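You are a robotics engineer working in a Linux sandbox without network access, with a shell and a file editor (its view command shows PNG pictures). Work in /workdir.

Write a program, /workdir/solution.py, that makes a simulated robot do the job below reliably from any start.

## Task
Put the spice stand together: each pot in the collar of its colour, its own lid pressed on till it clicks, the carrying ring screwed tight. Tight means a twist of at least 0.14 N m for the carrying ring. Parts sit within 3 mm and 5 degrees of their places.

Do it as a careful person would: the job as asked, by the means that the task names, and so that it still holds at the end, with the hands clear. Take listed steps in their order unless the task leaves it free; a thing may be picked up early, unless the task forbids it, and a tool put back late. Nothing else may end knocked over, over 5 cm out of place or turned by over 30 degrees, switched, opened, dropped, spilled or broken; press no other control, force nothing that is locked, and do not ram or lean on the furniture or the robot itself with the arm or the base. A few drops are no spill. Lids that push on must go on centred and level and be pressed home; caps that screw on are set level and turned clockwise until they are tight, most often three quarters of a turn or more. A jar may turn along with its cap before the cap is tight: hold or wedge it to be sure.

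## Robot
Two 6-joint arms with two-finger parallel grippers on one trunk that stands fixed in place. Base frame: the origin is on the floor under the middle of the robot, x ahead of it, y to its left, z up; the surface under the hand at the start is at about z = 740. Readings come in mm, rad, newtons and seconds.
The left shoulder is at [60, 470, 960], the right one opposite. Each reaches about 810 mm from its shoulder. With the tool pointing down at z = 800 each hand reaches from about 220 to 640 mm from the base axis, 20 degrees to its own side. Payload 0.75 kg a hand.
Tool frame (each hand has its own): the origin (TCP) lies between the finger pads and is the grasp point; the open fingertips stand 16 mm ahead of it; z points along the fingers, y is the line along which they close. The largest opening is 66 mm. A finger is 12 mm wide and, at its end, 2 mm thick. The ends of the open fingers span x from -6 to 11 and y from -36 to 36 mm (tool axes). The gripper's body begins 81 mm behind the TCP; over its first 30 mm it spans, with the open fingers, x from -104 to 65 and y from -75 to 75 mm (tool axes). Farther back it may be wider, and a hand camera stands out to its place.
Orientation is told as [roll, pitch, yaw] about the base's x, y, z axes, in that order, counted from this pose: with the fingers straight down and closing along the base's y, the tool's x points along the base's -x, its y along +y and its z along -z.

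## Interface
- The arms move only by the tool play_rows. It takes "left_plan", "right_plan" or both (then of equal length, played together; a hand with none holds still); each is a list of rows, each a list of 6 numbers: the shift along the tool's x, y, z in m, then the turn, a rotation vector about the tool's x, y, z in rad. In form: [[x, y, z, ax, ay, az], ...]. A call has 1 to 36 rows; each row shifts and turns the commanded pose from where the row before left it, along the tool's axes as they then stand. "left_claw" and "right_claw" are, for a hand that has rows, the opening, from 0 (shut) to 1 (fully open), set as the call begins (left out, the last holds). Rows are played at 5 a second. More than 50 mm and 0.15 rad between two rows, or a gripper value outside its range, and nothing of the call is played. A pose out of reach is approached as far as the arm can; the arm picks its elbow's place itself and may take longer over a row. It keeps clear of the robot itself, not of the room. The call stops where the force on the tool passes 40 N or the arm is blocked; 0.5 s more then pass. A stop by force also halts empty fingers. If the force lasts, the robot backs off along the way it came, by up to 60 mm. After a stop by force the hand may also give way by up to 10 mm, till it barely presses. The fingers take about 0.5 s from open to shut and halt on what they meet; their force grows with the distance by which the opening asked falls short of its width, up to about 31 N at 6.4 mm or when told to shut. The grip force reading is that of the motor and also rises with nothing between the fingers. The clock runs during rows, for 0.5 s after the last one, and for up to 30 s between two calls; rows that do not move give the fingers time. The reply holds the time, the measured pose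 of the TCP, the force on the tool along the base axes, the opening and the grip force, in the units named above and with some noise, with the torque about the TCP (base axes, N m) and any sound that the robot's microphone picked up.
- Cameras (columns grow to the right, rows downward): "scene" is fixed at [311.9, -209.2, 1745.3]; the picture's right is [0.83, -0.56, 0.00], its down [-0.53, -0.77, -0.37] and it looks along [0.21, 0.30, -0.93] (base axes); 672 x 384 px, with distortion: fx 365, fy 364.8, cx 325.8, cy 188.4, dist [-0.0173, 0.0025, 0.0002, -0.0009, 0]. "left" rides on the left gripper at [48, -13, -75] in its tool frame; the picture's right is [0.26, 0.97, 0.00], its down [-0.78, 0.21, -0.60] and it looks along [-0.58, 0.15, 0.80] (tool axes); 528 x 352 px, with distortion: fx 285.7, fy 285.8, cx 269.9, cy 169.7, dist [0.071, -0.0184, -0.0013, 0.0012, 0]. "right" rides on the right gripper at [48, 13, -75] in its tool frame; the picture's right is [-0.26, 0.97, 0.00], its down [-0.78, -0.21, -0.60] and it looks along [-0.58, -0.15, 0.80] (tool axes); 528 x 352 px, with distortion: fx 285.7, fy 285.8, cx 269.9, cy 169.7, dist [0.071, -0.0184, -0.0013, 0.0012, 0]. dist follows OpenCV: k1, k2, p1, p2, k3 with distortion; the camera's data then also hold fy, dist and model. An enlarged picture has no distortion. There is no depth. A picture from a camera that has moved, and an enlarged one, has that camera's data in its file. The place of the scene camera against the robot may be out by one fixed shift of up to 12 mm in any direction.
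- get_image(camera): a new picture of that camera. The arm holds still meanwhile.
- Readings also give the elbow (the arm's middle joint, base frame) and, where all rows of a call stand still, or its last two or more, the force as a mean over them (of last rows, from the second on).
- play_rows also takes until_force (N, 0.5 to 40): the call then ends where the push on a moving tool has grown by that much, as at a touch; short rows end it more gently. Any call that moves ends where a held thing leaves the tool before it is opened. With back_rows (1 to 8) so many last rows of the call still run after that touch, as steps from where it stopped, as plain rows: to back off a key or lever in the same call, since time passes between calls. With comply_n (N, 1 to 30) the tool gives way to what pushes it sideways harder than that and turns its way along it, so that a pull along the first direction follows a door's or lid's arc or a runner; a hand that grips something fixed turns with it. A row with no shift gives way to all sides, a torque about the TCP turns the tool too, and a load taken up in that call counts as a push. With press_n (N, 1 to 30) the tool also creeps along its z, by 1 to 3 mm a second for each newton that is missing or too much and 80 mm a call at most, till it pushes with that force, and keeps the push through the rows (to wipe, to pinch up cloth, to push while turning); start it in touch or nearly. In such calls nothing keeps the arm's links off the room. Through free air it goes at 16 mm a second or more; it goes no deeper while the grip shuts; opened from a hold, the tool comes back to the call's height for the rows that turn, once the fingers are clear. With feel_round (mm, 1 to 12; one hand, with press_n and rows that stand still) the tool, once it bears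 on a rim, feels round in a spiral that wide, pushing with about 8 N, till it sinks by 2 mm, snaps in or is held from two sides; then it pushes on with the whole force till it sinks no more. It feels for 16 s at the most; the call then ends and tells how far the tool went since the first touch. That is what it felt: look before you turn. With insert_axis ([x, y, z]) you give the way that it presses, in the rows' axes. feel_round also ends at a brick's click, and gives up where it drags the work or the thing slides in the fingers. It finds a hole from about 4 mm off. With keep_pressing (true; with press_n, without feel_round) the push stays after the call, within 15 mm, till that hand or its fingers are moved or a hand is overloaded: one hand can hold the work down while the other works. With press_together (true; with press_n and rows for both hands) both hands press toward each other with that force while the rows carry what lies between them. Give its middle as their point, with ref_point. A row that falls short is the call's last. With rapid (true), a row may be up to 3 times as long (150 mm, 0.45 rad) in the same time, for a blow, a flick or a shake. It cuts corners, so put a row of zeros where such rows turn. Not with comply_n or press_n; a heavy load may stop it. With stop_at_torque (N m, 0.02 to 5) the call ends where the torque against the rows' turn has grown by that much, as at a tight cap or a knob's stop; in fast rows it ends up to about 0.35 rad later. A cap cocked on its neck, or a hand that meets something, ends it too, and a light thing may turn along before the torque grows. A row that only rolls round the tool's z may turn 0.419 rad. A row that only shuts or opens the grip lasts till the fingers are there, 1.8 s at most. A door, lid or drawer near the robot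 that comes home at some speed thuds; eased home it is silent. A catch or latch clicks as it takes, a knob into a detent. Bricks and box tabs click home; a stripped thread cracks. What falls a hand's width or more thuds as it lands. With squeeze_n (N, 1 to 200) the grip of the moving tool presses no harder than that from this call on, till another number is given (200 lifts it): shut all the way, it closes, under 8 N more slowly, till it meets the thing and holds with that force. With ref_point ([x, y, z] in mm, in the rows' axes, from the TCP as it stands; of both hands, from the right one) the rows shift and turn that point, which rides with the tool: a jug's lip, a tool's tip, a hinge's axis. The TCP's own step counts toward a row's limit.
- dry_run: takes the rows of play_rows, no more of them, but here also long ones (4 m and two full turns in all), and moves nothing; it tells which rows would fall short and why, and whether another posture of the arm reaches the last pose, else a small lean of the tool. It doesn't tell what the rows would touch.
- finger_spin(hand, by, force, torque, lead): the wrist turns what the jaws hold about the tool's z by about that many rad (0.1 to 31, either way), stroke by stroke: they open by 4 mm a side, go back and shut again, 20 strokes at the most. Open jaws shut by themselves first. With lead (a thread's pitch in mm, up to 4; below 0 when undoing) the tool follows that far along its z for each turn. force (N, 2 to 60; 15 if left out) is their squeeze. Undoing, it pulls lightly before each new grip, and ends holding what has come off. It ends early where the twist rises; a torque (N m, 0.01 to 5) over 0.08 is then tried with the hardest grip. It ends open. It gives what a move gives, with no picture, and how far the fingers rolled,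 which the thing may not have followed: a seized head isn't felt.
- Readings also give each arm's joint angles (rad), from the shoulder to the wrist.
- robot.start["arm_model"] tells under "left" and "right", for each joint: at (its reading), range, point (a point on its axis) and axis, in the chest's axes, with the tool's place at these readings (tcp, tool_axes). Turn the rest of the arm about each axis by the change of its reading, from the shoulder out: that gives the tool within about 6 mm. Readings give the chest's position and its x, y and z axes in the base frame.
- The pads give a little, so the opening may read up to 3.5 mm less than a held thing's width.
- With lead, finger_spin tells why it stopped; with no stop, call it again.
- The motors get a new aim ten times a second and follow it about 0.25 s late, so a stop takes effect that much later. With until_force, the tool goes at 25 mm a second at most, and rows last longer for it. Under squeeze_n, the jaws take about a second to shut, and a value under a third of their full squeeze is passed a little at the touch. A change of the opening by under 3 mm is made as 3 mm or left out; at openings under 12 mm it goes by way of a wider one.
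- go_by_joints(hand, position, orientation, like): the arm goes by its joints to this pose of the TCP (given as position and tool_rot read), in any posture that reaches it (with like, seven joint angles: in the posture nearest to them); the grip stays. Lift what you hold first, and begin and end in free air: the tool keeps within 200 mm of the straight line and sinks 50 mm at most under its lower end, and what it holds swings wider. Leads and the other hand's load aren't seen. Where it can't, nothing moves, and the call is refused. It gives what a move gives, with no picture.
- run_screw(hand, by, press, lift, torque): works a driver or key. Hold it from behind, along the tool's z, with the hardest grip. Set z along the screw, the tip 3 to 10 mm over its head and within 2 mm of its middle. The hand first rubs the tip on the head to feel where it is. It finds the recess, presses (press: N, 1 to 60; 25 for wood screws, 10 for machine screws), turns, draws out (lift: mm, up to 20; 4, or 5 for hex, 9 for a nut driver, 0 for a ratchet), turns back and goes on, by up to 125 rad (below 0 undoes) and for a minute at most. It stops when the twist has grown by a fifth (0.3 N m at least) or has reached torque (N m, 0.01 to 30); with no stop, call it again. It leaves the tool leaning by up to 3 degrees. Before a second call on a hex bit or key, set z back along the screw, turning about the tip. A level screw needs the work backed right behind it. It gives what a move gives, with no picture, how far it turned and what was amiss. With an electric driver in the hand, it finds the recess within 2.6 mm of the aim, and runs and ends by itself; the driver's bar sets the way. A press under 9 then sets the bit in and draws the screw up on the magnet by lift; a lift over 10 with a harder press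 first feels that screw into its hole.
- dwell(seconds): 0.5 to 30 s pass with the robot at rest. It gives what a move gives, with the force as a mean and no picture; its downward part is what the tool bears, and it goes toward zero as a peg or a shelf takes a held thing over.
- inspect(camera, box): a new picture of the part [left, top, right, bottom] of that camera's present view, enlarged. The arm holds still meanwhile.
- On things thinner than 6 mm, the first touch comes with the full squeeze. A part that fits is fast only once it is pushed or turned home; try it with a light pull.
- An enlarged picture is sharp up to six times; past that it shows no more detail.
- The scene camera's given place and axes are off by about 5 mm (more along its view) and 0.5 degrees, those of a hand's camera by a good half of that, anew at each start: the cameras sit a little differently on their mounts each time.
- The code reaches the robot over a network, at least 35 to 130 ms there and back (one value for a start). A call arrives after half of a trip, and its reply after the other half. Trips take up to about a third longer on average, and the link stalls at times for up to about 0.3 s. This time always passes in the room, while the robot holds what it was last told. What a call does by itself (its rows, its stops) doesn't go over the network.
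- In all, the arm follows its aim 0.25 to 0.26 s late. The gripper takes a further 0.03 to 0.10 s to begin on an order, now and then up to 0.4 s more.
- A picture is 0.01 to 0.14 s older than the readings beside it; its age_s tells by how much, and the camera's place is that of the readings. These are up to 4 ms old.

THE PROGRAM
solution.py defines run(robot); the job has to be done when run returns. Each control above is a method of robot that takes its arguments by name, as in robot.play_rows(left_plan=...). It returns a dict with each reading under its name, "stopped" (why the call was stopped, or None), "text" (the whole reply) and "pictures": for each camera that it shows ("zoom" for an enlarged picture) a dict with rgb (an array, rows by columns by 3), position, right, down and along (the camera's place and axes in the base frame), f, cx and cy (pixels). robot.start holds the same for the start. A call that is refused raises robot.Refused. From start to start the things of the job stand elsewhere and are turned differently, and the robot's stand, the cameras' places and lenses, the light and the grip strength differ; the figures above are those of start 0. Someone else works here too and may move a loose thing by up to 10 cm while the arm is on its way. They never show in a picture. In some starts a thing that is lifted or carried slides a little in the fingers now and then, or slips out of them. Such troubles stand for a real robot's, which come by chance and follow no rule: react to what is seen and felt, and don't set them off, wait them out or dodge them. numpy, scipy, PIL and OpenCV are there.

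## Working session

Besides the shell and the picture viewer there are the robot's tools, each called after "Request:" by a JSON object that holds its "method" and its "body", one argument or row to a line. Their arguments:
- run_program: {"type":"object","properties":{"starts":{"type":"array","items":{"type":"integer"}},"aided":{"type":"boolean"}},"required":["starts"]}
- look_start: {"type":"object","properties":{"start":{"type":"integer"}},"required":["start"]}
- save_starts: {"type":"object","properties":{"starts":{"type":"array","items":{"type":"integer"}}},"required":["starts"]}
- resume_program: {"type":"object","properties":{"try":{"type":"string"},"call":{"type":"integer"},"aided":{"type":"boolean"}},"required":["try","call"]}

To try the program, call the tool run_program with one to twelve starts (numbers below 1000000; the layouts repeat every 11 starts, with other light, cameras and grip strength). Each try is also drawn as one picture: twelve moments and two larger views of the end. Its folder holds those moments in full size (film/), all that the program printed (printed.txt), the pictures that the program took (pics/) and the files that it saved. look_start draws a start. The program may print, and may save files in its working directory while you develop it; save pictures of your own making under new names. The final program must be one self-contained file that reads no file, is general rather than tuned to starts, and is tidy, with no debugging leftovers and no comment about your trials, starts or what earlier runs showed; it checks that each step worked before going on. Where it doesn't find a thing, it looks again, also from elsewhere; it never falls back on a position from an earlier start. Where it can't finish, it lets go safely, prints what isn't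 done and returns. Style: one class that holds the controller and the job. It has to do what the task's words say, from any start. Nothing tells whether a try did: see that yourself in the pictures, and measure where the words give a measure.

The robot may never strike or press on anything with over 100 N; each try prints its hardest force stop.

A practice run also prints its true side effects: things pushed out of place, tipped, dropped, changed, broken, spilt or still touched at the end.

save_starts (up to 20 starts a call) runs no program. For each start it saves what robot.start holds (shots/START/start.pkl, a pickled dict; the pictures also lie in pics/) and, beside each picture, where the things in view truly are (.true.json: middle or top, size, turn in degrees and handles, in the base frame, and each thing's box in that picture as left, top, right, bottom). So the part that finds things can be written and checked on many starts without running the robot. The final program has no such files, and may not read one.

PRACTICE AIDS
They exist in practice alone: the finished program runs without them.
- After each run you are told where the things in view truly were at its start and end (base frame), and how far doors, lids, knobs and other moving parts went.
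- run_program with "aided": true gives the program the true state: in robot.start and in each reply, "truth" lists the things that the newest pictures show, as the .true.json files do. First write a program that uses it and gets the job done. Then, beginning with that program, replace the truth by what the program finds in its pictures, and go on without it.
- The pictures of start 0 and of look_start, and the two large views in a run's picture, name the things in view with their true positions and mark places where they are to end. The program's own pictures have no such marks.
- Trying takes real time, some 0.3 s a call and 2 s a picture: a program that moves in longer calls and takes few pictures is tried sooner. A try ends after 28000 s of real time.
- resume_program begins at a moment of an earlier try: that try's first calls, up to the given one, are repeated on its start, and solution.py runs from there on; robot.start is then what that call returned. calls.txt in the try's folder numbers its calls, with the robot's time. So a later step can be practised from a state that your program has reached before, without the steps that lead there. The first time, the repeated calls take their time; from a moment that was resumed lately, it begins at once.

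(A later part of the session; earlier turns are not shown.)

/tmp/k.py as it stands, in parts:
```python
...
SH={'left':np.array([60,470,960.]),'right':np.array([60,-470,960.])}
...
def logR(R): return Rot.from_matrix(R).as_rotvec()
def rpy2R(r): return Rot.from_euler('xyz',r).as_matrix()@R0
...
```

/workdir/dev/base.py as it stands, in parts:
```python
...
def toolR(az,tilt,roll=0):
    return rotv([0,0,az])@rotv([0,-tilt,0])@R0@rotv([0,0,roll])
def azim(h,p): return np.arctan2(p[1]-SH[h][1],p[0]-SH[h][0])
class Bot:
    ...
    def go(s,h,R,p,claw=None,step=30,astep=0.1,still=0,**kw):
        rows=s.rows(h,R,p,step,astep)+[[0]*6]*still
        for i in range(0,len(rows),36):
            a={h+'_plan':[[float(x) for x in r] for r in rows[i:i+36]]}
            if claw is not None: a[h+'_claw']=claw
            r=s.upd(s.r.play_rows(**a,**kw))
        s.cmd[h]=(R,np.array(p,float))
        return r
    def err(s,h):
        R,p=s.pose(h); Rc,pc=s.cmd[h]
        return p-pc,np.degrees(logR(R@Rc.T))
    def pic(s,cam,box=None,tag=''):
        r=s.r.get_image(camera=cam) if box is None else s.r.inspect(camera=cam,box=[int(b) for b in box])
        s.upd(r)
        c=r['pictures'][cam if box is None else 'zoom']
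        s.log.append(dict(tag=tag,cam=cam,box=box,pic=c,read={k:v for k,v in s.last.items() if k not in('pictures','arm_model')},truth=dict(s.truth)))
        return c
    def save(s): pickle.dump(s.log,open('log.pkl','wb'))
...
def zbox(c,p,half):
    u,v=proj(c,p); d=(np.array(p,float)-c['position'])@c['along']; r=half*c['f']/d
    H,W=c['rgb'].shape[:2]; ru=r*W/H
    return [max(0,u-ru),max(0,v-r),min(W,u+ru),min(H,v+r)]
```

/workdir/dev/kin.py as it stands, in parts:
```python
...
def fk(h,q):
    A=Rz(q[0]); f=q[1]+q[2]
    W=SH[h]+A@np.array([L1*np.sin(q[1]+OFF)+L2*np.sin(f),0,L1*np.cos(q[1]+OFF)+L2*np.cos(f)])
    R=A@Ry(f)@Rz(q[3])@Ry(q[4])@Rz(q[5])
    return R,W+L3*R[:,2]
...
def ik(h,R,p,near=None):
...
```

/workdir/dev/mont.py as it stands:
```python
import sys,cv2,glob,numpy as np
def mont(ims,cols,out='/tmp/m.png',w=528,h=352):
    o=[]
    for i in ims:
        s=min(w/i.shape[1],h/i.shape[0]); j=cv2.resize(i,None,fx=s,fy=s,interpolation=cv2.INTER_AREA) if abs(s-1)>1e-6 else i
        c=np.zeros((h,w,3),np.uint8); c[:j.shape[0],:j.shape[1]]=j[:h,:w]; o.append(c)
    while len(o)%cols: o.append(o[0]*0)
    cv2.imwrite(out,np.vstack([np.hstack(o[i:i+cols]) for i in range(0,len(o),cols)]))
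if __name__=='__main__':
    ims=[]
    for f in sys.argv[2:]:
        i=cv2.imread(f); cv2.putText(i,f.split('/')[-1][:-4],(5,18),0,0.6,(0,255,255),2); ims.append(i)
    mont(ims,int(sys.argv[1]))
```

Request:
{"method": "run_program", "body": {
  "starts": [4,5,7,23]
}}

```text
start 4: the program ran to its end; ended at 73 s after 82 calls; force stops 0; side effects: none; picture: runs/005_start4/film.png
truly, at the start (base frame, mm): round spice stand middle [560.0, 25.0, 766.0], turned -90.0 degrees; red spice pot middle [588.0, 205.0, 769.0], turned 55.0 degrees; green spice pot middle [690.0, 214.0, 769.0], turned -137.0 degrees; blue spice pot middle [530.0, -207.0, 769.0], turned 93.0 degrees; white spice pot middle [600.0, 297.0, 769.0], turned 139.0 degrees; red pot lid middle [430.0, 181.0, 764.0], turned 148.0 degrees; green pot lid middle [487.0, -288.0, 764.0], turned -24.0 degrees; blue pot lid middle [437.0, 281.0, 764.0], turned 49.0 degrees; white pot lid middle [439.0, -178.0, 764.0], turned 57.0 degrees; carrying ring middle [614.0, -292.0, 759.0], turned 154.0 degrees; grey felt board middle [560.0, 25.0, 750.0], turned -90.0 degrees
truly, at the end (base frame, mm): round spice stand middle [560.0, 25.0, 766.0], turned -90.0 degrees; red spice pot middle [588.0, 205.0, 769.0], turned 55.0 degrees; green spice pot middle [690.0, 214.0, 769.0], turned -137.0 degrees; blue spice pot middle [530.0, -207.0, 769.0], turned 93.0 degrees; white spice pot middle [600.0, 297.0, 769.0], turned 139.0 degrees; red pot lid middle [430.0, 181.0, 764.0], turned 148.0 degrees; green pot lid middle [487.0, -288.0, 764.0], turned -24.0 degrees; blue pot lid middle [437.0, 281.0, 764.0], turned 49.0 degrees; white pot lid middle [439.0, -178.0, 764.0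], turned 57.0 degrees; carrying ring middle [614.0, -292.0, 759.0], turned 154.0 degrees; grey felt board middle [560.0, 25.0, 750.0], turned -90.0 degrees; leaflet middle [835.0, 25.0, 873.0], turned -90.0 degrees

start 5: the program ran to its end; ended at 71 s after 82 calls; force stops 0; side effects: none; picture: runs/005_start5/film.png
truly, at the start (base frame, mm): round spice stand middle [543.0, 13.0, 766.0], turned -88.0 degrees; red spice pot middle [672.0, 68.0, 769.0], turned -94.0 degrees; green spice pot middle [635.0, -131.0, 769.0], turned 99.0 degrees; blue spice pot middle [624.0, -349.0, 769.0], turned 89.0 degrees; white spice pot middle [531.0, 352.0, 769.0], turned -127.0 degrees; red pot lid middle [456.0, 245.0, 764.0], turned -171.0 degrees; green pot lid middle [460.0, -276.0, 764.0], turned 166.0 degrees; blue pot lid middle [417.0, 161.0, 764.0], turned 112.0 degrees; white pot lid middle [404.0, -150.0, 764.0], turned -130.0 degrees; carrying ring middle [525.0, -151.0, 759.0], turned -72.0 degrees; grey felt board middle [543.0, 13.0, 750.0], turned -88.0 degrees
truly, at the end (base frame, mm): round spice stand middle [543.0, 13.0, 766.0], turned -88.0 degrees; red spice pot middle [672.0, 68.0, 769.0], turned -94.0 degrees; green spice pot middle [635.0, -131.0, 769.0], turned 99.0 degrees; blue spice pot middle [624.0, -349.0, 769.0], turned 89.0 degrees; white spice pot middle [531.0, 352.0, 769.0], turned -127.0 degrees; red pot lid middle [456.0, 245.0, 764.0], turned -171.0 degrees; blue pot lid middle [417.0, 161.0, 764.0], turned 112.0 degrees; white pot lid middle [404.0, -150.0, 764.0], turned -130.0 degrees; carrying ring middle [525.0, -151.0, 759.0], turned -72.0 degrees; grey felt board middle [543.0, 13.0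, 750.0], turned -88.0 degrees; leaflet middle [820.0, 59.0, 873.0], turned -91.0 degrees

start 7: the program ran to its end; ended at 67 s after 82 calls; force stops 0; side effects: none; picture: runs/005_start7/film.png
truly, at the start (base frame, mm): round spice stand middle [551.0, 22.0, 766.0], turned -91.0 degrees; red spice pot middle [601.0, -176.0, 769.0], turned 82.0 degrees; green spice pot middle [609.0, 216.0, 769.0], turned -100.0 degrees; blue spice pot middle [571.0, -373.0, 765.0], turned 21.0 degrees; white spice pot middle [541.0, 306.0, 769.0], turned 115.0 degrees; red pot lid middle [428.0, 195.0, 764.0], turned -10.0 degrees; green pot lid middle [446.0, -107.0, 764.0], turned 173.0 degrees; blue pot lid middle [459.0, 300.0, 764.0], turned 46.0 degrees; white pot lid middle [475.0, -367.0, 761.0], turned -168.0 degrees; carrying ring middle [587.0, -279.0, 759.0], turned -155.0 degrees; grey felt board middle [551.0, 22.0, 750.0], turned -91.0 degrees
truly, at the end (base frame, mm): round spice stand middle [551.0, 22.0, 766.0], turned -91.0 degrees; red spice pot middle [601.0, -176.0, 769.0], turned 82.0 degrees; green spice pot middle [609.0, 216.0, 769.0], turned -100.0 degrees; blue spice pot middle [571.0, -373.0, 765.0], turned 21.0 degrees; white spice pot middle [541.0, 306.0, 769.0], turned 115.0 degrees; red pot lid middle [428.0, 195.0, 764.0], turned -10.0 degrees; green pot lid middle [446.0, -107.0, 764.0], turned 173.0 degrees; blue pot lid middle [459.0, 300.0, 764.0], turned 46.0 degrees; white pot lid middle [475.0, -367.0, 761.0], turned -168.0 degrees; carrying ring middle [587.0, -279.0, 759.0], turned -155.0 degrees; grey felt board middle [551.0, 22.0, 750.0], turned -91.0 degrees; leaflet middle [840.0, -1.0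, 873.0], turned -91.0 degrees

start 23: the program ran to its end; ended at 73 s after 82 calls; force stops 0; side effects: none; picture: runs/005_start23/film.png
truly, at the start (base frame, mm): round spice stand middle [546.0, 77.0, 766.0], turned -90.0 degrees; red spice pot middle [648.0, -55.0, 769.0], turned -179.0 degrees; green spice pot middle [600.0, 237.0, 769.0], turned -90.0 degrees; blue spice pot middle [661.0, -231.0, 769.0], turned 118.0 degrees; white spice pot middle [638.0, 343.0, 769.0], turned 145.0 degrees; red pot lid middle [476.0, 398.0, 764.0], turned -120.0 degrees; green pot lid middle [426.0, -110.0, 764.0], turned 110.0 degrees; blue pot lid middle [410.0, 262.0, 764.0], turned 42.0 degrees; white pot lid middle [440.0, -187.0, 764.0], turned -39.0 degrees; carrying ring middle [530.0, -298.0, 758.0], turned 22.0 degrees; grey felt board middle [546.0, 77.0, 750.0], turned -90.0 degrees
truly, at the end (base frame, mm): round spice stand middle [546.0, 77.0, 766.0], turned -90.0 degrees; red spice pot middle [648.0, -55.0, 769.0], turned -179.0 degrees; green spice pot middle [600.0, 237.0, 769.0], turned -90.0 degrees; blue spice pot middle [661.0, -231.0, 769.0], turned 118.0 degrees; white spice pot middle [638.0, 343.0, 769.0], turned 145.0 degrees; red pot lid middle [476.0, 398.0, 764.0], turned -120.0 degrees; green pot lid middle [426.0, -110.0, 764.0], turned 110.0 degrees; blue pot lid middle [410.0, 262.0, 764.0], turned 42.0 degrees; white pot lid middle [440.0, -187.0, 764.0], turned -39.0 degrees; carrying ring middle [530.0, -298.0, 758.0], turned 22.0 degrees; grey felt board middle [546.0, 77.0, 750.0], turned -90.0 degrees; leaflet middle [834.0, -62.0, 873.0], turned -86.0 degrees
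```

```bash
cd /workdir; ls runs; python3 -c "import matplotlib" 
```

```text
002_start4
003_start4
004_start4
005_start23
005_start4
005_start5
005_start7Traceback (most recent call last):
  File "<string>", line 1, in <module>
    import matplotlib
ModuleNotFoundError: No module named 'matplotlib'
```

```bash
cd /workdir; cat dev/base.py dev/kin.py > /tmp/k.py; cat >> /tmp/k.py <<'E'
import glob
np.set_printoptions(precision=1)
for f in sorted(glob.glob('runs/005*/out.pkl')):
    O=pickle.load(open(f,'rb')); print(f)
    for h in SH:
        o=[x for x in O if x[0]==h]
        D=np.array([x[1]-ik(h,rpy2R(x[4]),np.array(x[3])) for x in o])*1000
        if 'start4' in f and h=='left':
            for x,d in zip(o,D): print((x[1]-o[-1][1])*1000,(x[1]-o[-1][1])*1000-d,d,x[5],x[6])
        print(h,'up',D[7:10].mean(0),'dn',D[25:30].mean(0),'sd',D[24:30].std(0))
E
python3 /tmp/k.py
```

```text
runs/005_start23/out.pkl
left up [ 0.8  3.9 11.1 11.7 -1.6 -7.3] dn [ -3.5 -29.8  -5.6   9.3  -8.2  -8.9] sd [1.3 2.8 1.8 4.3 1.7 4. ]
right up [  4.6   6.9   7.7 -12.5  -3.    9.8] dn [ -0.7 -28.9  -4.7 -18.6  -7.4   4.9] sd [2.1 2.3 2.5 3.3 2.9 4.4]
runs/005_start4/out.pkl
[2. 2. 3. 6. 4. 6.] [  2.9 -14.   14.9  -7.6   4.7  12.7] [ -0.9  16.  -11.9  13.6  -0.7  -6.7] [-3.2, 1.5, 2.9] [-0.02, 0.1, 0.0]
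[ 4.  4.  6. 12.  8. 12.] [  3.8 -10.9  16.1   0.    3.3  12.3] [  0.2  14.9 -10.1  12.    4.7  -0.3] [-4.6, 1.7, 0.6] [-0.08, -0.04, 0.02]
[ 6.  6.  9. 18. 12. 18.] [ 8.4 -4.5 14.   0.4 12.8 28.5] [ -2.4  10.5  -5.   17.6  -0.8 -10.5] [-6.3, 3.4, 0.6] [-0.1, -0.13, 0.02]
[ 8.  8. 12. 24. 16. 24.] [ 8.9 -2.3 15.7  8.7 13.7 30.8] [-0.9 10.3 -3.7 15.3  2.3 -6.8] [-5.2, 3.1, 0.3] [-0.12, -0.12, 0.02]
[10. 10. 15. 30. 20. 30.] [ 9.1 -1.6 20.3 20.9 12.9 27.3] [ 0.9 11.6 -5.3  9.1  7.1  2.7] [0.7, -0.1, 2.4] [0.02, 0.13, 0.04]
[12. 12. 18. 36. 24. 36.] [12.4 -0.2 19.7 22.9 22.3 43.4] [-0.4 12.2 -1.7 13.1  1.7 -7.4] [-2.3, 1.2, 2.7] [-0.12, -0.06, 0.03]
[14. 14. 21. 42. 28. 42.] [12.3  2.1 20.4 32.1 27.8 43.2] [ 1.7 11.9  0.6  9.9  0.2 -1.2] [-2.7, 0.8, 0.8] [-0.17, -0.07, 0.01]
[16. 16. 24. 48. 32. 48.] [14.6  5.3 22.2 35.7 29.9 52.8] [ 1.4 10.7  1.8 12.3  2.1 -4.8] [0.1, -0.5, 1.3] [-0.06, -0.08, 0.07]
[18. 18. 27. 54. 36. 54.] [16.8  6.4 25.9 42.1 32.3 56.8] [ 1.2 11.6  1.1 11.9  3.7 -2.8] [1.1, 0.0, 2.0] [-0.08, -0.06, 0.0]
[20. 20. 30. 60. 40. 60.] [17.6  5.6 34.4 49.7 33.5 63.3] [ 2.4 14.4 -4.4 10.3  6.5 -3.3] [0.7, -0.7, 1.8] [-0.01, -0.04, 0.02]
[18. 18. 27. 54. 36. 54.] [18.1 10.3 30.6 42.8 42.4 61.3] [-0.1  7.7 -3.6 11.2 -6.4 -7.3] [-8.2, 5.1, 0.7] [-0.07, -0.14, -0.02]
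[16. 16. 24. 48. 32. 48.] [18.5 10.8 30.2 36.6 32.1 58.1] [ -2.5   5.2  -6.2  11.4  -0.1 -10.1] [-2.0, 1.3, 1.5] [0.14, 0.08, 0.02]
[14. 14. 21. 42. 28. 42.] [17.5 11.  23.3 36.3 34.4 47.4] [-3.5  3.  -2.3  5.7 -6.4 -5.4] [-7.7, 4.4, 0.5] [-0.03, -0.15, -0.02]
[12. 12. 18. 36. 24. 36.] [15.  11.1 19.9 28.6 33.3 48.8] [ -3.    0.9  -1.9   7.4  -9.3 -12.8] [-5.6, 4.4, 0.5] [0.14, 0.11, 0.0]
[10. 10. 15. 30. 20. 30.] [13.5 10.2 21.1 25.5 25.9 32.3] [-3.5 -0.2 -6.1  4.5 -5.9 -2.3] [-5.2, 2.7, 0.4] [0.11, 0.13, 0.01]
[ 8.  8. 12. 24. 16. 24.] [11.4 10.6 19.9 19.4 17.2 28.2] [-3.4 -2.6 -7.9  4.6 -1.2 -4.2] [-2.7, 1.8, 0.8] [0.11, 0.09, -0.02]
[ 6.  6.  9. 18. 12. 18.] [ 7.8 11.2 15.5 14.7 10.5 15.9] [-1.8 -5.2 -6.5  3.3  1.5  2.1] [-0.3, 0.4, 0.5] [0.04, 0.15, 0.0]
[ 4.  4.  6. 12.  8. 12.] [ 8.  10.7 13.2  3.7  5.5 18.7] [-4.  -6.7 -7.2  8.3  2.5 -6.7] [1.5, -1.5, 0.4] [0.14, 0.14, -0.02]
[2. 2. 3. 6. 4. 6.] [ 6.5 10.7 10.3 -4.6  4.6 18.2] [ -4.5  -8.7  -7.3  10.6  -0.6 -12.2] [0.8, 0.0, -0.3] [0.11, 0.09, 0.0]
[0. 0. 0. 0. 0. 0.] [ 4.9 10.7  5.1 -3.8  4.9  3.9] [ -4.9 -10.7  -5.1   3.8  -4.9  -3.9] [-3.6, 1.9, -1.9] [0.01, -0.16, -0.04]
[-2. -2. -3. -6. -4. -6.] [  5.1  10.9   1.9 -20.7  -0.1   8. ] [ -7.1 -12.9  -4.9  14.7  -3.9 -14. ] [1.5, 0.2, -1.3] [0.12, 0.06, -0.02]
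[ -4.  -4.  -6. -12.  -8. -12.] [  0.8   9.7   3.3 -18.5  -6.8 -10.4] [ -4.8 -13.7  -9.3   6.5  -1.2  -1.6] [-0.5, 0.4, -0.3] [0.12, 0.11, -0.02]
[ -6.  -6.  -9. -18. -12. -18.] [ -0.7   9.6   2.9 -26.5  -7.6 -10.9] [ -5.3 -15.6 -11.9   8.5  -4.4  -7.1] [-2.2, 1.4, -2.0] [0.14, 0.09, -0.02]
[ -8.  -8. -12. -24. -16. -24.] [ -2.5   9.8   0.2 -32.4 -14.3 -11.2] [ -5.5 -17.8 -12.2   8.4  -1.7 -12.8] [-0.6, 0.6, -3.4] [0.14, 0.12, -0.05]
[-10. -10. -15. -30. -20. -30.] [ -6.4   9.3  -3.8 -33.6 -15.5 -25.5] [ -3.6 -19.3 -11.2   3.6  -4.5  -4.5] [-1.1, 0.9, -2.2] [0.02, 0.1, -0.01]
[-12. -12. -18. -36. -24. -36.] [ -7.9   9.7  -8.2 -44.  -19.3 -27.3] [ -4.1 -21.7  -9.8   8.   -4.7  -8.7] [-1.5, 0.8, -2.0] [0.12, 0.14, 0.03]
[-14. -14. -21. -42. -28. -42.] [ -7.9   8.8 -16.8 -54.3 -19.5 -26.8] [ -6.1 -22.8  -4.2  12.3  -8.5 -15.2] [-1.3, 1.6, -2.4] [0.01, -0.03, -0.01]
[-16. -16. -24. -48. -32. -48.] [-13.2   8.4 -19.4 -51.9 -24.9 -46.2] [ -2.8 -24.4  -4.6   3.9  -7.1  -1.8] [0.3, 0.1, -3.5] [0.04, 0.1, -0.03]
[-18. -18. -27. -54. -36. -54.] [-14.7   7.6 -21.5 -63.  -26.9 -43. ] [ -3.3 -25.6  -5.5   9.   -9.1 -11. ] [-1.3, 0.4, -2.6] [0.08, 0.02, -0.04]
[-20. -20. -30. -60. -40. -60.] [-17.2   8.  -23.6 -65.4 -34.7 -55.9] [ -2.8 -28.   -6.4   5.4  -5.3  -4.1] [3.2, -1.1, -3.3] [0.06, 0.11, 0.02]
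[-18. -18. -27. -54. -36. -54.] [-17.5   6.7 -22.1 -65.1 -37.1 -56.2] [ -0.5 -24.7  -4.9  11.1   1.1   2.2] [-0.4, 0.3, -2.9] [-0.09, -0.08, 0.01]
[-16. -16. -24. -48. -32. -48.] [-15.9   6.2 -22.5 -58.6 -29.  -43.6] [ -0.1 -22.2  -1.5  10.6  -3.   -4.4] [-0.6, 0.0, -2.6] [-0.11, -0.1, 0.02]
[-14. -14. -21. -42. -28. -42.] [-15.9   7.1 -25.1 -47.6 -24.4 -44.6] [  1.9 -21.1   4.1   5.6  -3.6   2.6] [7.3, -3.9, -0.6] [0.04, 0.11, 0.02]
[-12. -12. -18. -36. -24. -36.] [-13.8   6.3 -24.1 -47.8 -21.6 -31.8] [  1.8 -18.3   6.1  11.8  -2.4  -4.2] [1.4, -1.3, -1.4] [-0.04, -0.06, 0.01]
[-10. -10. -15. -30. -20. -30.] [-12.9   5.7 -22.5 -40.7 -19.  -30.7] [  2.9 -15.7   7.5  10.7  -1.    0.7] [4.3, -2.6, 0.0] [-0.13, -0.08, 0.01]
[ -8.  -8. -12. -24. -16. -24.] [ -8.6   5.3 -19.2 -37.5 -16.8 -14.4] [  0.6 -13.3   7.2  13.5   0.8  -9.6] [5.2, -4.1, 0.6] [0.01, -0.05, -0.01]
[ -6.  -6.  -9. -18. -12. -18.] [ -6.2   6.   -7.6 -31.2 -16.7 -12.3] [  0.2 -12.   -1.4  13.2   4.7  -5.7] [5.0, -2.6, 0.5] [0.01, 0.11, 0.0]
[ -4.  -4.  -6. -12.  -8. -12.] [ -6.1   5.8  -8.3 -21.8  -3.4 -10.2] [ 2.1 -9.8  2.3  9.8 -4.6 -1.8] [1.2, -1.4, -0.2] [-0.09, -0.1, 0.02]
[-2. -2. -3. -6. -4. -6.] [ -3.3   6.6  -2.8 -16.7  -1.5  -8.3] [ 1.3 -8.6 -0.2 10.7 -2.5  2.3] [5.2, -4.4, 0.8] [0.07, 0.18, -0.01]
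[0. 0. 0. 0. 0. 0.] [  0.5   5.    1.5 -15.7  -2.9   5.6] [-0.5 -5.  -1.5 15.7  2.9 -5.6] [4.3, -3.3, 1.2] [0.07, 0.12, -0.01]
left up [ 1.7 12.2 -0.5 11.5  4.1 -3.6] dn [ -3.8 -24.5  -6.1   7.7  -6.9  -8.2] sd [1.1 2.8 2.6 3.1 1.8 4.6]
right up [ 4.   6.9  7.8 -8.9 -1.6  8.8] dn [  1.4 -25.8  -5.2 -19.1  -6.    7.5] sd [1.1 2.4 1.4 2.5 3.1 2.7]
runs/005_start5/out.pkl
left up [ 2.2  6.4 11.  13.8 -3.7 -5.5] dn [ -5.1 -28.   -1.2   9.2 -12.   -9.7] sd [1.  3.1 3.2 4.  2.7 4.5]
right up [  3.9   8.9   4.2 -10.2   6.1   9.9] dn [  0.  -26.4  -7.  -16.3  -4.4   3.9] sd [0.8 1.6 1.3 3.  2.  2.4]
runs/005_start7/out.pkl
left up [ 2.1 10.6  2.7 13.9  1.7 -4.8] dn [ -3.7 -28.8  -3.7   6.4  -5.5  -5.9] sd [0.8 2.9 3.2 3.2 4.2 4. ]
right up [  5.3   9.3   5.5 -13.4   2.5  11.1] dn [  1.  -24.5 -10.6 -19.8  -4.3   6.1] sd [1.  3.1 1.8 2.8 1.2 2.7]
```

```bash
cd /workdir; cat >> dev/kin.py <<'E'
def jac(h,q):
    R,p=fk(h,q); J=np.zeros((6,6))
    for i in range(6):
        R2,p2=fk(h,q+1e-6*np.eye(6)[i]); J[:3,i]=(p2-p)/1e-6; J[3:,i]=logR(R2@R.T)/1e-6
    return J
E
cat dev/base.py dev/kin.py > /tmp/k.py; cat >> /tmp/k.py <<'E'
import glob
np.set_printoptions(precision=2)
for f in sorted(glob.glob('runs/005*/out.pkl')):
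    O=pickle.load(open(f,'rb')); print(f)
    for h in SH:
        o=[x for x in O if x[0]==h]
        D=np.array([x[1]-ik(h,rpy2R(x[4]),np.array(x[3])) for x in o])
        D2=np.array([x[1]-x[2] for x in o])
        T=np.array([jac(h,x[2]).T@np.r_[np.array(x[5])/1000,x[6]] for x in o])
        print(h,' | '.join('K%.0f b%.2f r%.2f sd%.2f'%(*np.polyfit(D[:,j],T[:,j],1),np.corrcoef(D[:,j],T[:,j])[0,1],T[:,j].std()) for j in range(6)))
        if 'start4' in f and h=='left':
            for d,d2,t in zip(D[:16],D2,T): print((d*1000).round(0),(d2*1000).round(0),t)
E
python3 /tmp/k.py
```

```text
runs/005_start23/out.pkl
left K-42 b-0.04 r-0.30 sd0.27 | K-75 b-0.56 r-0.71 sd1.25 | K-118 b1.01 r-0.64 sd1.49 | K-4 b0.04 r-0.21 sd0.08 | K-152 b-0.51 r-0.79 sd0.82 | K-2 b-0.01 r-0.18 sd0.04
right K-43 b0.20 r-0.40 sd0.33 | K-51 b-0.21 r-0.76 sd0.91 | K-50 b0.11 r-0.19 sd1.17 | K-26 b-0.41 r-0.64 sd0.16 | K-92 b-0.31 r-0.79 sd0.68 | K-8 b0.06 r-0.65 sd0.05
runs/005_start4/out.pkl
left K-35 b-0.06 r-0.31 sd0.29 | K-61 b-0.14 r-0.77 sd1.09 | K-137 b-0.20 r-0.55 sd1.25 | K-8 b0.08 r-0.31 sd0.09 | K-80 b0.06 r-0.46 sd0.71 | K-4 b-0.02 r-0.50 sd0.04
[ -1.  16. -12.  14.  -1.  -7.] [ -2.  13. -10.  13.  -1.  -6.] [-0.24 -1.48 -0.1  -0.12  0.4  -0.03]
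[  0.  15. -10.  12.   5.  -0.] [ 0. 12. -7. 12.  3. -2.] [-0.55 -0.15  0.99 -0.18  0.7  -0.04]
[ -2.  10.  -5.  18.  -1. -10.] [ -3.   9.  -4.  18.  -2. -12.] [-0.19 -0.07  1.55 -0.07  1.03 -0.03]
[-1. 10. -4. 15.  2. -7.] [-1.  7. -1. 14.  1. -6.] [ 0.01  0.06  1.38 -0.05  0.87 -0.04]
[ 1. 12. -5.  9.  7.  3.] [ 1.  9. -3.  9.  5. -0.] [ 0.2  -1.37 -0.96 -0.02 -0.22 -0.06]
[-0. 12. -2. 13.  2. -7.] [-1.  9.  0. 13.  0. -9.] [-0.05 -1.55 -0.41 -0.09  0.1  -0.06]
[ 2. 12.  1. 10.  0. -1.] [ 1. 10.  3. 11. -1. -3.] [-0.4  -0.43  0.31 -0.2   0.26 -0.06]
[ 1. 11.  2. 12.  2. -5.] [ 2.  8.  2. 11.  1. -6.] [-0.16 -0.9  -0.68 -0.08 -0.28 -0.07]
[ 1. 12.  1. 12.  4. -3.] [ 2.  8.  2. 10.  3. -2.] [ 0.33 -1.36 -1.1   0.06 -0.44 -0.02]
[ 2. 14. -4. 10.  7. -3.] [ 2. 10.  0. 11.  6. -5.] [-0.13 -1.19 -0.98 -0.02 -0.37 -0.01]
[-0.  8. -4. 11. -6. -7.] [ 0.  5. -2. 10. -7. -7.] [0.17 0.22 2.35 0.03 1.53 0.02]
[ -2.   5.  -6.  11.  -0. -10.] [-2.  3. -5. 10. -1. -8.] [ 0.09 -0.56  0.27  0.08  0.44  0.02]
[-3.  3. -2.  6. -6. -5.] [-4.  1. -1.  7. -8. -7.] [-0.06  0.26  2.18  0.02  1.41  0.04]
[ -3.   1.  -2.   7.  -9. -13.] [ -4.  -1.   0.   6.  -9. -13.] [0.58 0.41 1.97 0.18 1.39 0.03]
[-4. -0. -6.  5. -6. -2.] [-4. -5. -3.  4. -7. -3.] [-0.18  0.38  1.67 -0.03  1.18  0.01]
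[-3. -3. -8.  5. -1. -4.] [-3. -7. -4.  5. -3. -6.] [ 0.08 -0.1   0.74  0.07  0.64  0.04]
right K-25 b0.01 r-0.24 sd0.24 | K-48 b-0.23 r-0.71 sd0.84 | K-136 b0.25 r-0.56 sd1.14 | K-13 b-0.21 r-0.40 sd0.12 | K-118 b-0.54 r-0.70 sd0.67 | K-8 b0.07 r-0.66 sd0.05
runs/005_start5/out.pkl
left K-38 b-0.01 r-0.35 sd0.37 | K-67 b-0.22 r-0.74 sd1.21 | K-173 b0.78 r-0.72 sd1.41 | K-13 b0.14 r-0.45 sd0.12 | K-115 b-0.50 r-0.56 sd0.80 | K-6 b-0.02 r-0.65 sd0.04
right K-29 b0.11 r-0.27 sd0.26 | K-71 b-0.23 r-0.87 sd1.06 | K-138 b0.15 r-0.64 sd1.29 | K-18 b-0.23 r-0.55 sd0.12 | K-93 b0.01 r-0.70 sd0.67 | K-6 b0.04 r-0.46 sd0.04
runs/005_start7/out.pkl
left K-38 b-0.02 r-0.32 sd0.34 | K-63 b-0.23 r-0.81 sd1.13 | K-180 b0.37 r-0.54 sd1.30 | K-4 b0.04 r-0.18 sd0.10 | K-113 b-0.24 r-0.72 sd0.80 | K-4 b-0.03 r-0.50 sd0.04
right K-37 b0.13 r-0.35 sd0.27 | K-61 b-0.11 r-0.77 sd1.00 | K-171 b-0.07 r-0.75 sd1.28 | K-15 b-0.23 r-0.49 sd0.12 | K-156 b-0.06 r-0.72 sd0.69 | K-5 b0.04 r-0.44 sd0.04
```

```bash
cd /workdir; cat > dev/vis0.py <<'E'
from types import SimpleNamespace as NS
from scipy import ndimage
def pose(R=None,p=(0,0,0)):
    T=np.eye(4); T[:3,3]=p
    if R is not None: T[:3,:3]=R
    return T
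inv=np.linalg.inv
def carry(T,P): return np.asarray(P,float)@T[:3,:3].T+T[:3,3]
def unit(v): return v/np.maximum(np.linalg.norm(v,axis=-1,keepdims=True),1e-12)
def make_view(c):
    rgb=c['rgb']
    if 'dist' in c:
        K=np.array([[c['f'],0,c['cx']],[0,c.get('fy',c['f']),c['cy']],[0,0,1]]); K2=K.copy(); K2[1,1]=K[0,0]
        rgb=cv2.undistort(rgb,K,np.array(c['dist'],float),None,K2)
    U,_,V=np.linalg.svd(np.column_stack([c['right'],c['down'],c['along']]))
    return NS(T=pose(U@V,c['position']),f=c['f'],c=np.array([c['cx'],c['cy']]),rgb=rgb,img=np.log(cv2.GaussianBlur(rgb.astype(np.float32),(0,0),0.6)+30))
def project(v,P): return v.f*P[...,:2]/P[...,2:]+v.c
def hidden(parts,P,eye):
    D=unit(eye-P); out=np.zeros(len(P),bool)
    with np.errstate(all='ignore'):
      for (cx,cy),prof in parts:
        x,y,z=P[:,0]-cx,P[:,1]-cy,P[:,2]
        for (r1,z1),(r2,z2) in zip(prof[:-1],prof[1:]):
            if abs(z2-z1)<1e-6:
                t=(z1-z)/D[:,2]; r=np.hypot(x+t*D[:,0],y+t*D[:,1])
                out|=(t>0.5)&(r>min(r1,r2))&(r<max(r1,r2))
            else:
                k=(r2-r1)/(z2-z1); m=r1+k*(z-z1)
                a=D[:,0]**2+D[:,1]**2-(k*D[:,2])**2; b=x*D[:,0]+y*D[:,1]-m*k*D[:,2]; c=x*x+y*y-m*m
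                s=np.sqrt(b*b-a*c)
                for t in ((-b+s)/a,(-b-s)/a):
                    h=z+t*D[:,2]
                    out|=(t>0.5)&(h>min(z1,z2))&(h<max(z1,z2))
    return out
def outline(shape,eye,gap=2.0,cull=True):
    Ps,Ts=[],[]
    for (cx,cy),r,z in shape.circles:
        n=shape.counts.setdefault(len(Ps),max(10,int(2*np.pi*r/gap))); a=np.arange(n)*2*np.pi/n
        Ps.append(np.column_stack([cx+r*np.cos(a),cy+r*np.sin(a),z+0*a])); Ts.append(np.column_stack([-np.sin(a),np.cos(a),0*a]))
    ok=[np.ones(len(p),bool) for p in Ps]; off=[p*0 for p in Ps]
    for (cx,cy),(r1,z1),(r2,z2) in shape.walls:
        k=(r2-r1)/(z2-z1); c=(r1+k*(eye[2]-z1))/np.hypot(eye[0]-cx,eye[1]-cy)
        n=shape.counts.setdefault(len(Ps),max(2,int(abs(z2-z1)/gap))); s=(np.arange(n)+.5)/n
        for sg in (1,-1):
            a=np.arctan2(eye[1]-cy,eye[0]-cx)+sg*np.arccos(np.clip(c,-1,1)); e=np.array([np.cos(a),np.sin(a),0])
            A=np.array([cx,cy,z1])+r1*e; B=np.array([cx,cy,z2])+r2*e
            Ps.append(A+s[:,None]*(B-A)); Ts.append(np.tile(unit(B-A),(n,1))); ok.append(np.full(n,abs(c)<1)); off.append(np.tile(e*0.1,(n,1)))
    if shape.torus:
        zc,R,r=shape.torus; a=np.linspace(-2.6,2.6,44)
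        C=np.column_stack([R*np.sin(a),0*a,zc+R*np.cos(a)]); t=np.column_stack([np.cos(a),0*a,-np.sin(a)])
        for sg in (1,-1):
            Ps.append(C+sg*r*unit(np.cross(t,eye-C))); Ts.append(t); ok.append(np.ones(len(a),bool)); off.append(C*0)
    P,T,ok,off=map(np.concatenate,(Ps,Ts,ok,off))
    if not cull: return P,T
    return P,T,ok&~hidden(shape.parts,P+off,eye)
def image_edges(v,M,P,T):
    Q=carry(M,P); u=project(v,Q); d=unit(project(v,Q+0.1*T@M[:3,:3].T)-u)
    return u,np.stack([-d[:,1],d[:,0]],1)
def sample(img,u): return cv2.remap(img,u[...,0].astype(np.float32),u[...,1].astype(np.float32),cv2.INTER_LINEAR,borderMode=cv2.BORDER_REPLICATE)
def find_edges(v,u,n,sigma):
    s=np.arange(-2.5*sigma-2,2.5*sigma+2.01,0.5); t=np.stack([n[:,1],-n[:,0]],1)
    g=u[:,None]+s[None,:,None]*n[:,None]
    prof=sum(sample(v.img,g+k*t[:,None]) for k in (-1.5,0,1.5))/3
    m=np.linalg.norm(ndimage.gaussian_filter1d(prof,1.2,axis=1,order=1),axis=2)*2
    pk=np.zeros(m.shape,bool); pk[:,1:-1]=(m[:,1:-1]>=m[:,:-2])&(m[:,1:-1]>m[:,2:])
    sc=pk*m/(m+0.08)*np.exp(-s**2/(2*sigma**2))
    k=np.clip(sc.argmax(1),1,len(s)-2); i=np.arange(len(u))
    a,b,c=m[i,k-1],m[i,k],m[i,k+1]
    d=s[k]+0.25*np.clip((a-c)/np.minimum(a-2*b+c,-1e-9),-1,1)
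    H,W=v.img.shape[:2]
    w=pk[i,k]*b**2/(b**2+0.06**2)*(u[:,0]>3)&(u[:,1]>3) if False else pk[i,k]*b**2/(b**2+0.06**2)*((u[:,0]>3)&(u[:,1]>3)&(u[:,0]<W-4)&(u[:,1]<H-4))
    return d,w
def draw(v,M,shape,im=None,k=2,col=(255,0,255)):
    if im is None: im=cv2.resize(v.rgb[:,:,::-1],None,fx=k,fy=k,interpolation=cv2.INTER_CUBIC)
    P,T,ok=outline(shape,inv(M)[:3,3]); u=project(v,carry(M,P[ok]))
    for x in (u+.5)*k-.5: cv2.circle(im,(int(x[0]*16),int(x[1]*16)),14,col,-1,cv2.LINE_AA,4)
    return im
O=(0,0)
def lathe(prof,at=O,skip=(),extra=(),torus=None):
    return NS(parts=[(at,prof)],circles=[(at,r,z) for i,(r,z) in enumerate(prof) if r>0 and i not in skip]+[(at,r,z) for r,z in extra],
              walls=[(at,a,b) for a,b in zip(prof[:-1],prof[1:]) if b[1]>a[1]+1],torus=torus,counts={})
def join(*s): return NS(parts=sum((x.parts for x in s),[]),circles=sum((x.circles for x in s),[]),walls=sum((x.walls for x in s),[]),torus=None,counts={})
E
cat > dev/e4.py <<'E'
def run(robot):
    b=Bot(robot); T=dict(b.truth)
    CAM={'left':(np.array([48,-13,-75.]),np.array([-0.58,0.15,0.80])),'right':(np.array([48,13,-75.]),np.array([-0.58,-0.15,0.80]))}
    def look(h,name,tilt,dist,half,az=None,dz=0,daz=0,side=0,lift=0.25):
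        c=np.array(T[name]['centre'])+[0,0,dz]
        a=(azim(h,c) if az is None else az)+np.radians(daz)
        R=toolR(a,np.radians(tilt))
        d=CAM[h][1]+lift*np.array([0.78,0,0.6]); d[1]=side; d/=np.linalg.norm(d)
        p=c-R@(CAM[h][0]+dist*d)
        print(name,p,ik(h,R,p))
        b.go(h,b.cmd[h][0],b.cmd[h][1]+[0,0,max(0,880-b.cmd[h][1][2])]);b.go(h,R,[p[0],p[1],max(p[2],880)]); b.go(h,R,p,still=2)
        c0=dict(position=b.pose(h)[1]+b.pose(h)[0]@CAM[h][0])
        c0=b.pic(h,tag='full'); b.pic(h,zbox(c0,c,half),tag=name)
    for t,d in ((0,170),(25,170),(50,190)): look('left','white spice pot',t,d,45,daz=0,lift=0.1)
    for t,d in ((-10,140),(20,150),(50,170),(65,200)): look('left','blue pot lid',t,d,40,lift=0.25)
    for t,d,az in ((0,260,0),(20,260,20),(40,280,-10)): look('left','round spice stand',t,d,110,daz=az,lift=0.1)
    for t,d,az in ((30,180,0),(50,200,10)): look('left','round spice stand',t,d,45,daz=az,lift=0.1)
    b.go('left',b.cmd['left'][0],b.cmd['left'][1]+[-50,200,150])
    for t,d,az in ((-20,170,0),(0,170,-30),(30,180,-40),(30,180,40)): look('right','carrying ring',t,d,62,daz=az,lift=0.15)
    b.go('right',toolR(0,0),[300,-400,950])
    c0=robot.start['pictures']['scene']
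    for n,half in (('round spice stand',105),('carrying ring',65),('white spice pot',65),('blue pot lid',65)):
        b.pic('scene',zbox(c0,T[n]['centre'],half),tag=n)
    b.save()
E
cat dev/base.py dev/kin.py dev/e4.py > solution.py
```

```text
(no output)
```

Request:
{"method": "run_program", "body": {
  "starts": [4],
  "aided": true
}}

```text
start 4: the program crashed; ended at 31 s after 30 calls; force stops 0; side effects: none; picture: runs/006_start4/film.png
truly, at the start (base frame, mm): round spice stand middle [560.0, 25.0, 766.0], turned -90.0 degrees; red spice pot middle [588.0, 205.0, 769.0], turned 55.0 degrees; green spice pot middle [690.0, 214.0, 769.0], turned -137.0 degrees; blue spice pot middle [530.0, -207.0, 769.0], turned 93.0 degrees; white spice pot middle [600.0, 297.0, 769.0], turned 139.0 degrees; red pot lid middle [430.0, 181.0, 764.0], turned 148.0 degrees; green pot lid middle [487.0, -288.0, 764.0], turned -24.0 degrees; blue pot lid middle [437.0, 281.0, 764.0], turned 49.0 degrees; white pot lid middle [439.0, -178.0, 764.0], turned 57.0 degrees; carrying ring middle [614.0, -292.0, 759.0], turned 154.0 degrees; grey felt board middle [560.0, 25.0, 750.0], turned -90.0 degrees
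truly, at the end (base frame, mm): round spice stand middle [560.0, 25.0, 766.0], turned -90.0 degrees; red spice pot middle [588.0, 205.0, 769.0], turned 55.0 degrees; green spice pot middle [690.0, 214.0, 769.0], turned -137.0 degrees; blue spice pot middle [530.0, -207.0, 769.0], turned 93.0 degrees; white spice pot middle [600.0, 297.0, 769.0], turned 139.0 degrees; red pot lid middle [430.0, 181.0, 764.0], turned 148.0 degrees; green pot lid middle [487.0, -288.0, 764.0], turned -24.0 degrees; blue pot lid middle [437.0, 281.0, 764.0], turned 49.0 degrees; white pot lid middle [439.0, -178.0, 764.0], turned 57.0 degrees; carrying ring middle [614.0, -292.0, 759.0], turned 154.0 degrees; grey felt board middle [560.0, 25.0, 750.0], turned -90.0 degrees
white spice pot [568.06 320.88 840.82] [-0.29  0.74  1.17  0.    1.23  0.02]
white spice pot [542.52 329.06 818.16] [-0.28  0.48  1.81 -0.03  0.41  0.06]
white spice pot [509.72 339.57 789.66] [-0.27  0.5   2.23  0.07 -0.47 -0.04]
blue pot lid [447.29 290.38 818.71] [-0.44  0.57  1.59  0.01  1.16  0.03]
blue pot lid [416.25 305.95 821.3 ] [-0.42  0.24  2.2  -0.04  0.36  0.07]
blue pot lid [377.18 325.53 804.92] [-0.4   0.3   2.68  0.08 -0.7  -0.02]
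Traceback (most recent call last):
  File "solution.py", line 101, in run
    for t,d in ((-10,140),(20,150),(50,170),(65,200)): look('left','blue pot lid',t,d,40,lift=0.25)
                                                       ~~~~^^^^^^^^^^^^^^^^^^^^^^^^^^^^^^^^^^^^^^^^
  File "solution.py", line 99, in look
    c0=b.pic(h,tag='full'); b.pic(h,zbox(c0,c,half),tag=name)
                            ~~~~~^^^^^^^^^^^^^^^^^^^^^^^^^^^^
  File "solution.py", line 44, in pic
    r=s.r.get_image(camera=cam) if box is None else s.r.inspect(camera=cam,box=[int(b) for b in box])
                                                    ~~~~~~~~~~~^^^^^^^^^^^^^^^^^^^^^^^^^^^^^^^^^^^^^^
Refused: the box must be [left, top, right, bottom]
```

```bash
cd /workdir; python3 dev/mont.py 4 runs/006*/pics/*zoom.png
```

```text
(no output)
```

View /tmp/m.png

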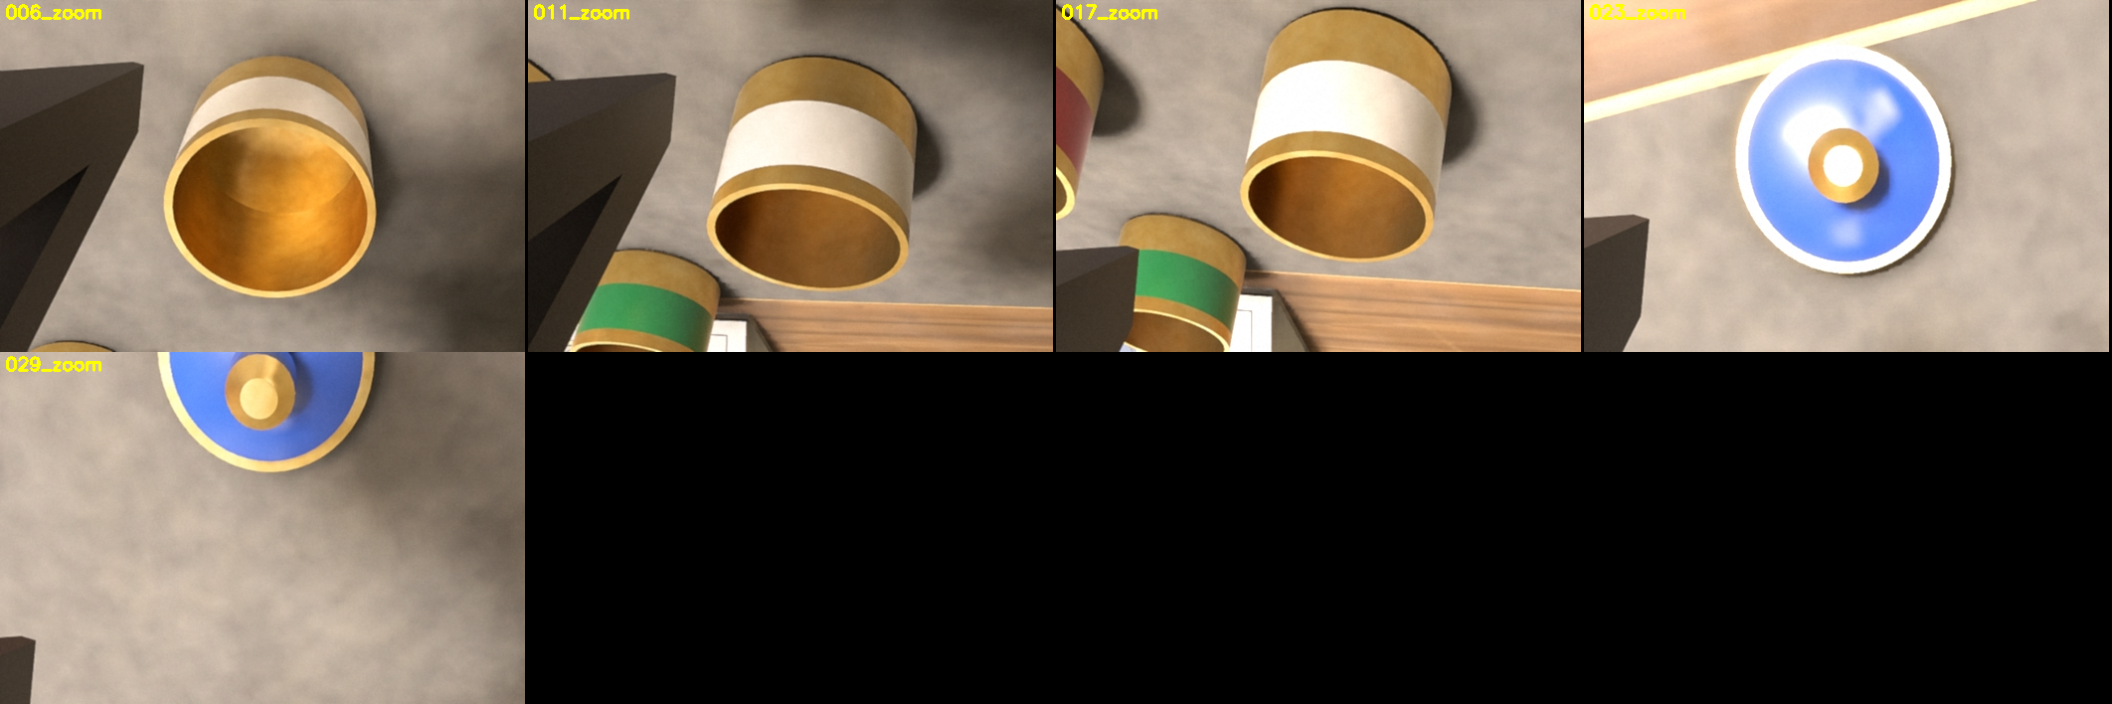

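View /workdir/runs/006_start4/film.png

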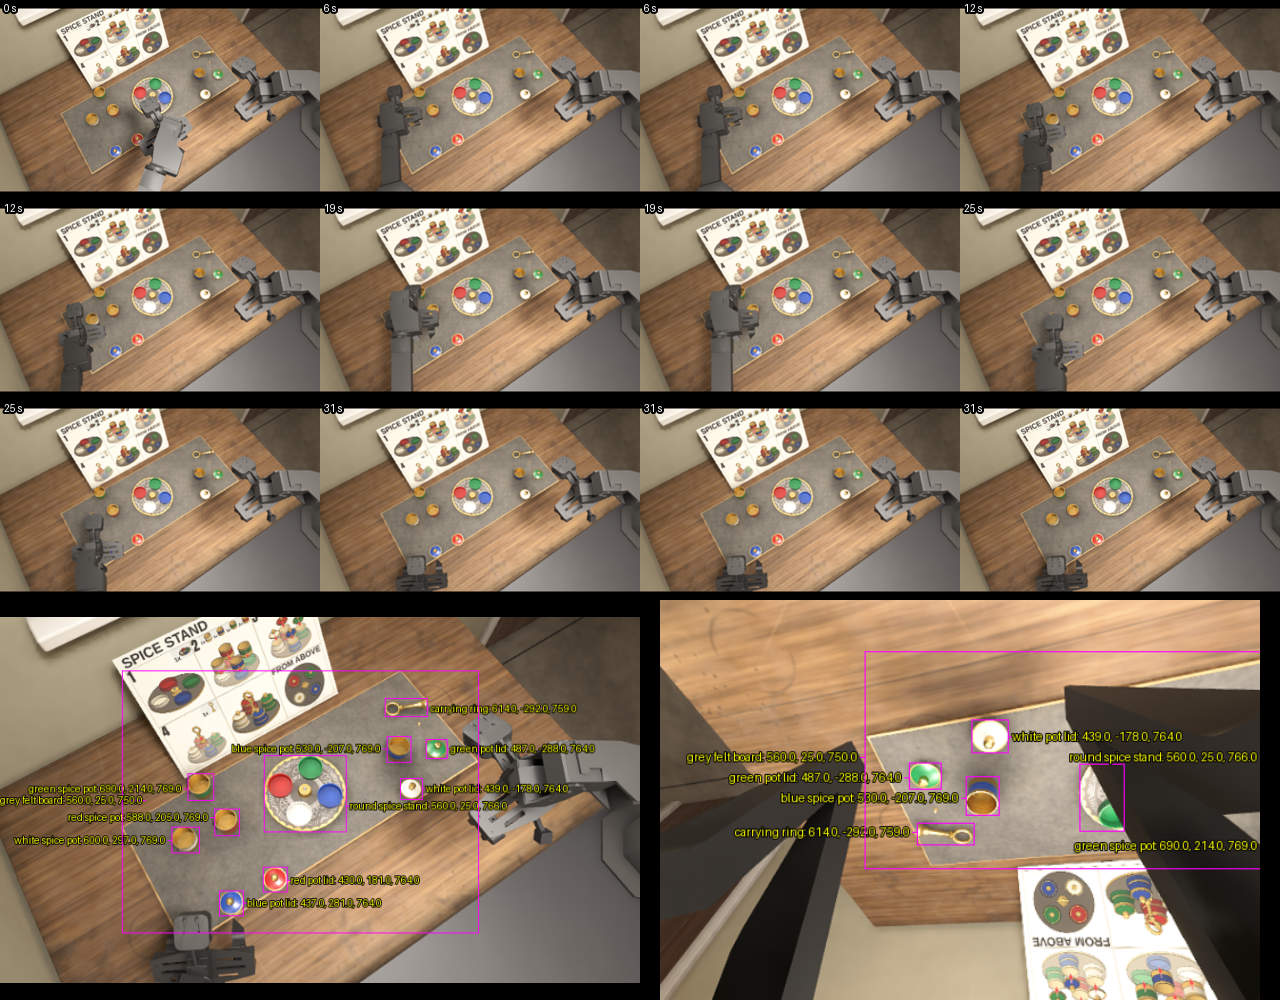

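```bash
cd /workdir; python3 - <<'E'
s=open('dev/base.py').read()
s=s.replace("""        s.cmd[h]=(R,np.array(p,float))
        return r
""","""        s.cmd[h]=(R,np.array(p,float))
        extra=[l for l in r['text'].split('\\n') if not l.startswith(('time','left_','right_','chest','left joints','right joints'))]
        if extra or r['stopped'] or np.linalg.norm(s.err(h)[0])>25: print('!!',r['time'],r['stopped'],extra,s.err(h),r[h+'_joint angles'],r[h+'_wrist_force'])
        if r['stopped']: s.cmd[h]=s.pose(h)
        return r
""")
open('dev/base.py','w').write(s)
s=open('dev/e4.py').read()
s=s.replace("        print(name,p,ik(h,R,p))\n","").replace("b.pic(h,zbox(c0,c,half),tag=name)","b.pic(h,zbox(c0,c,half),tag=name); b.save()")
open('dev/e4.py','w').write(s)
E
cat dev/base.py dev/kin.py dev/e4.py > solution.py
```

```text
(no output)
```

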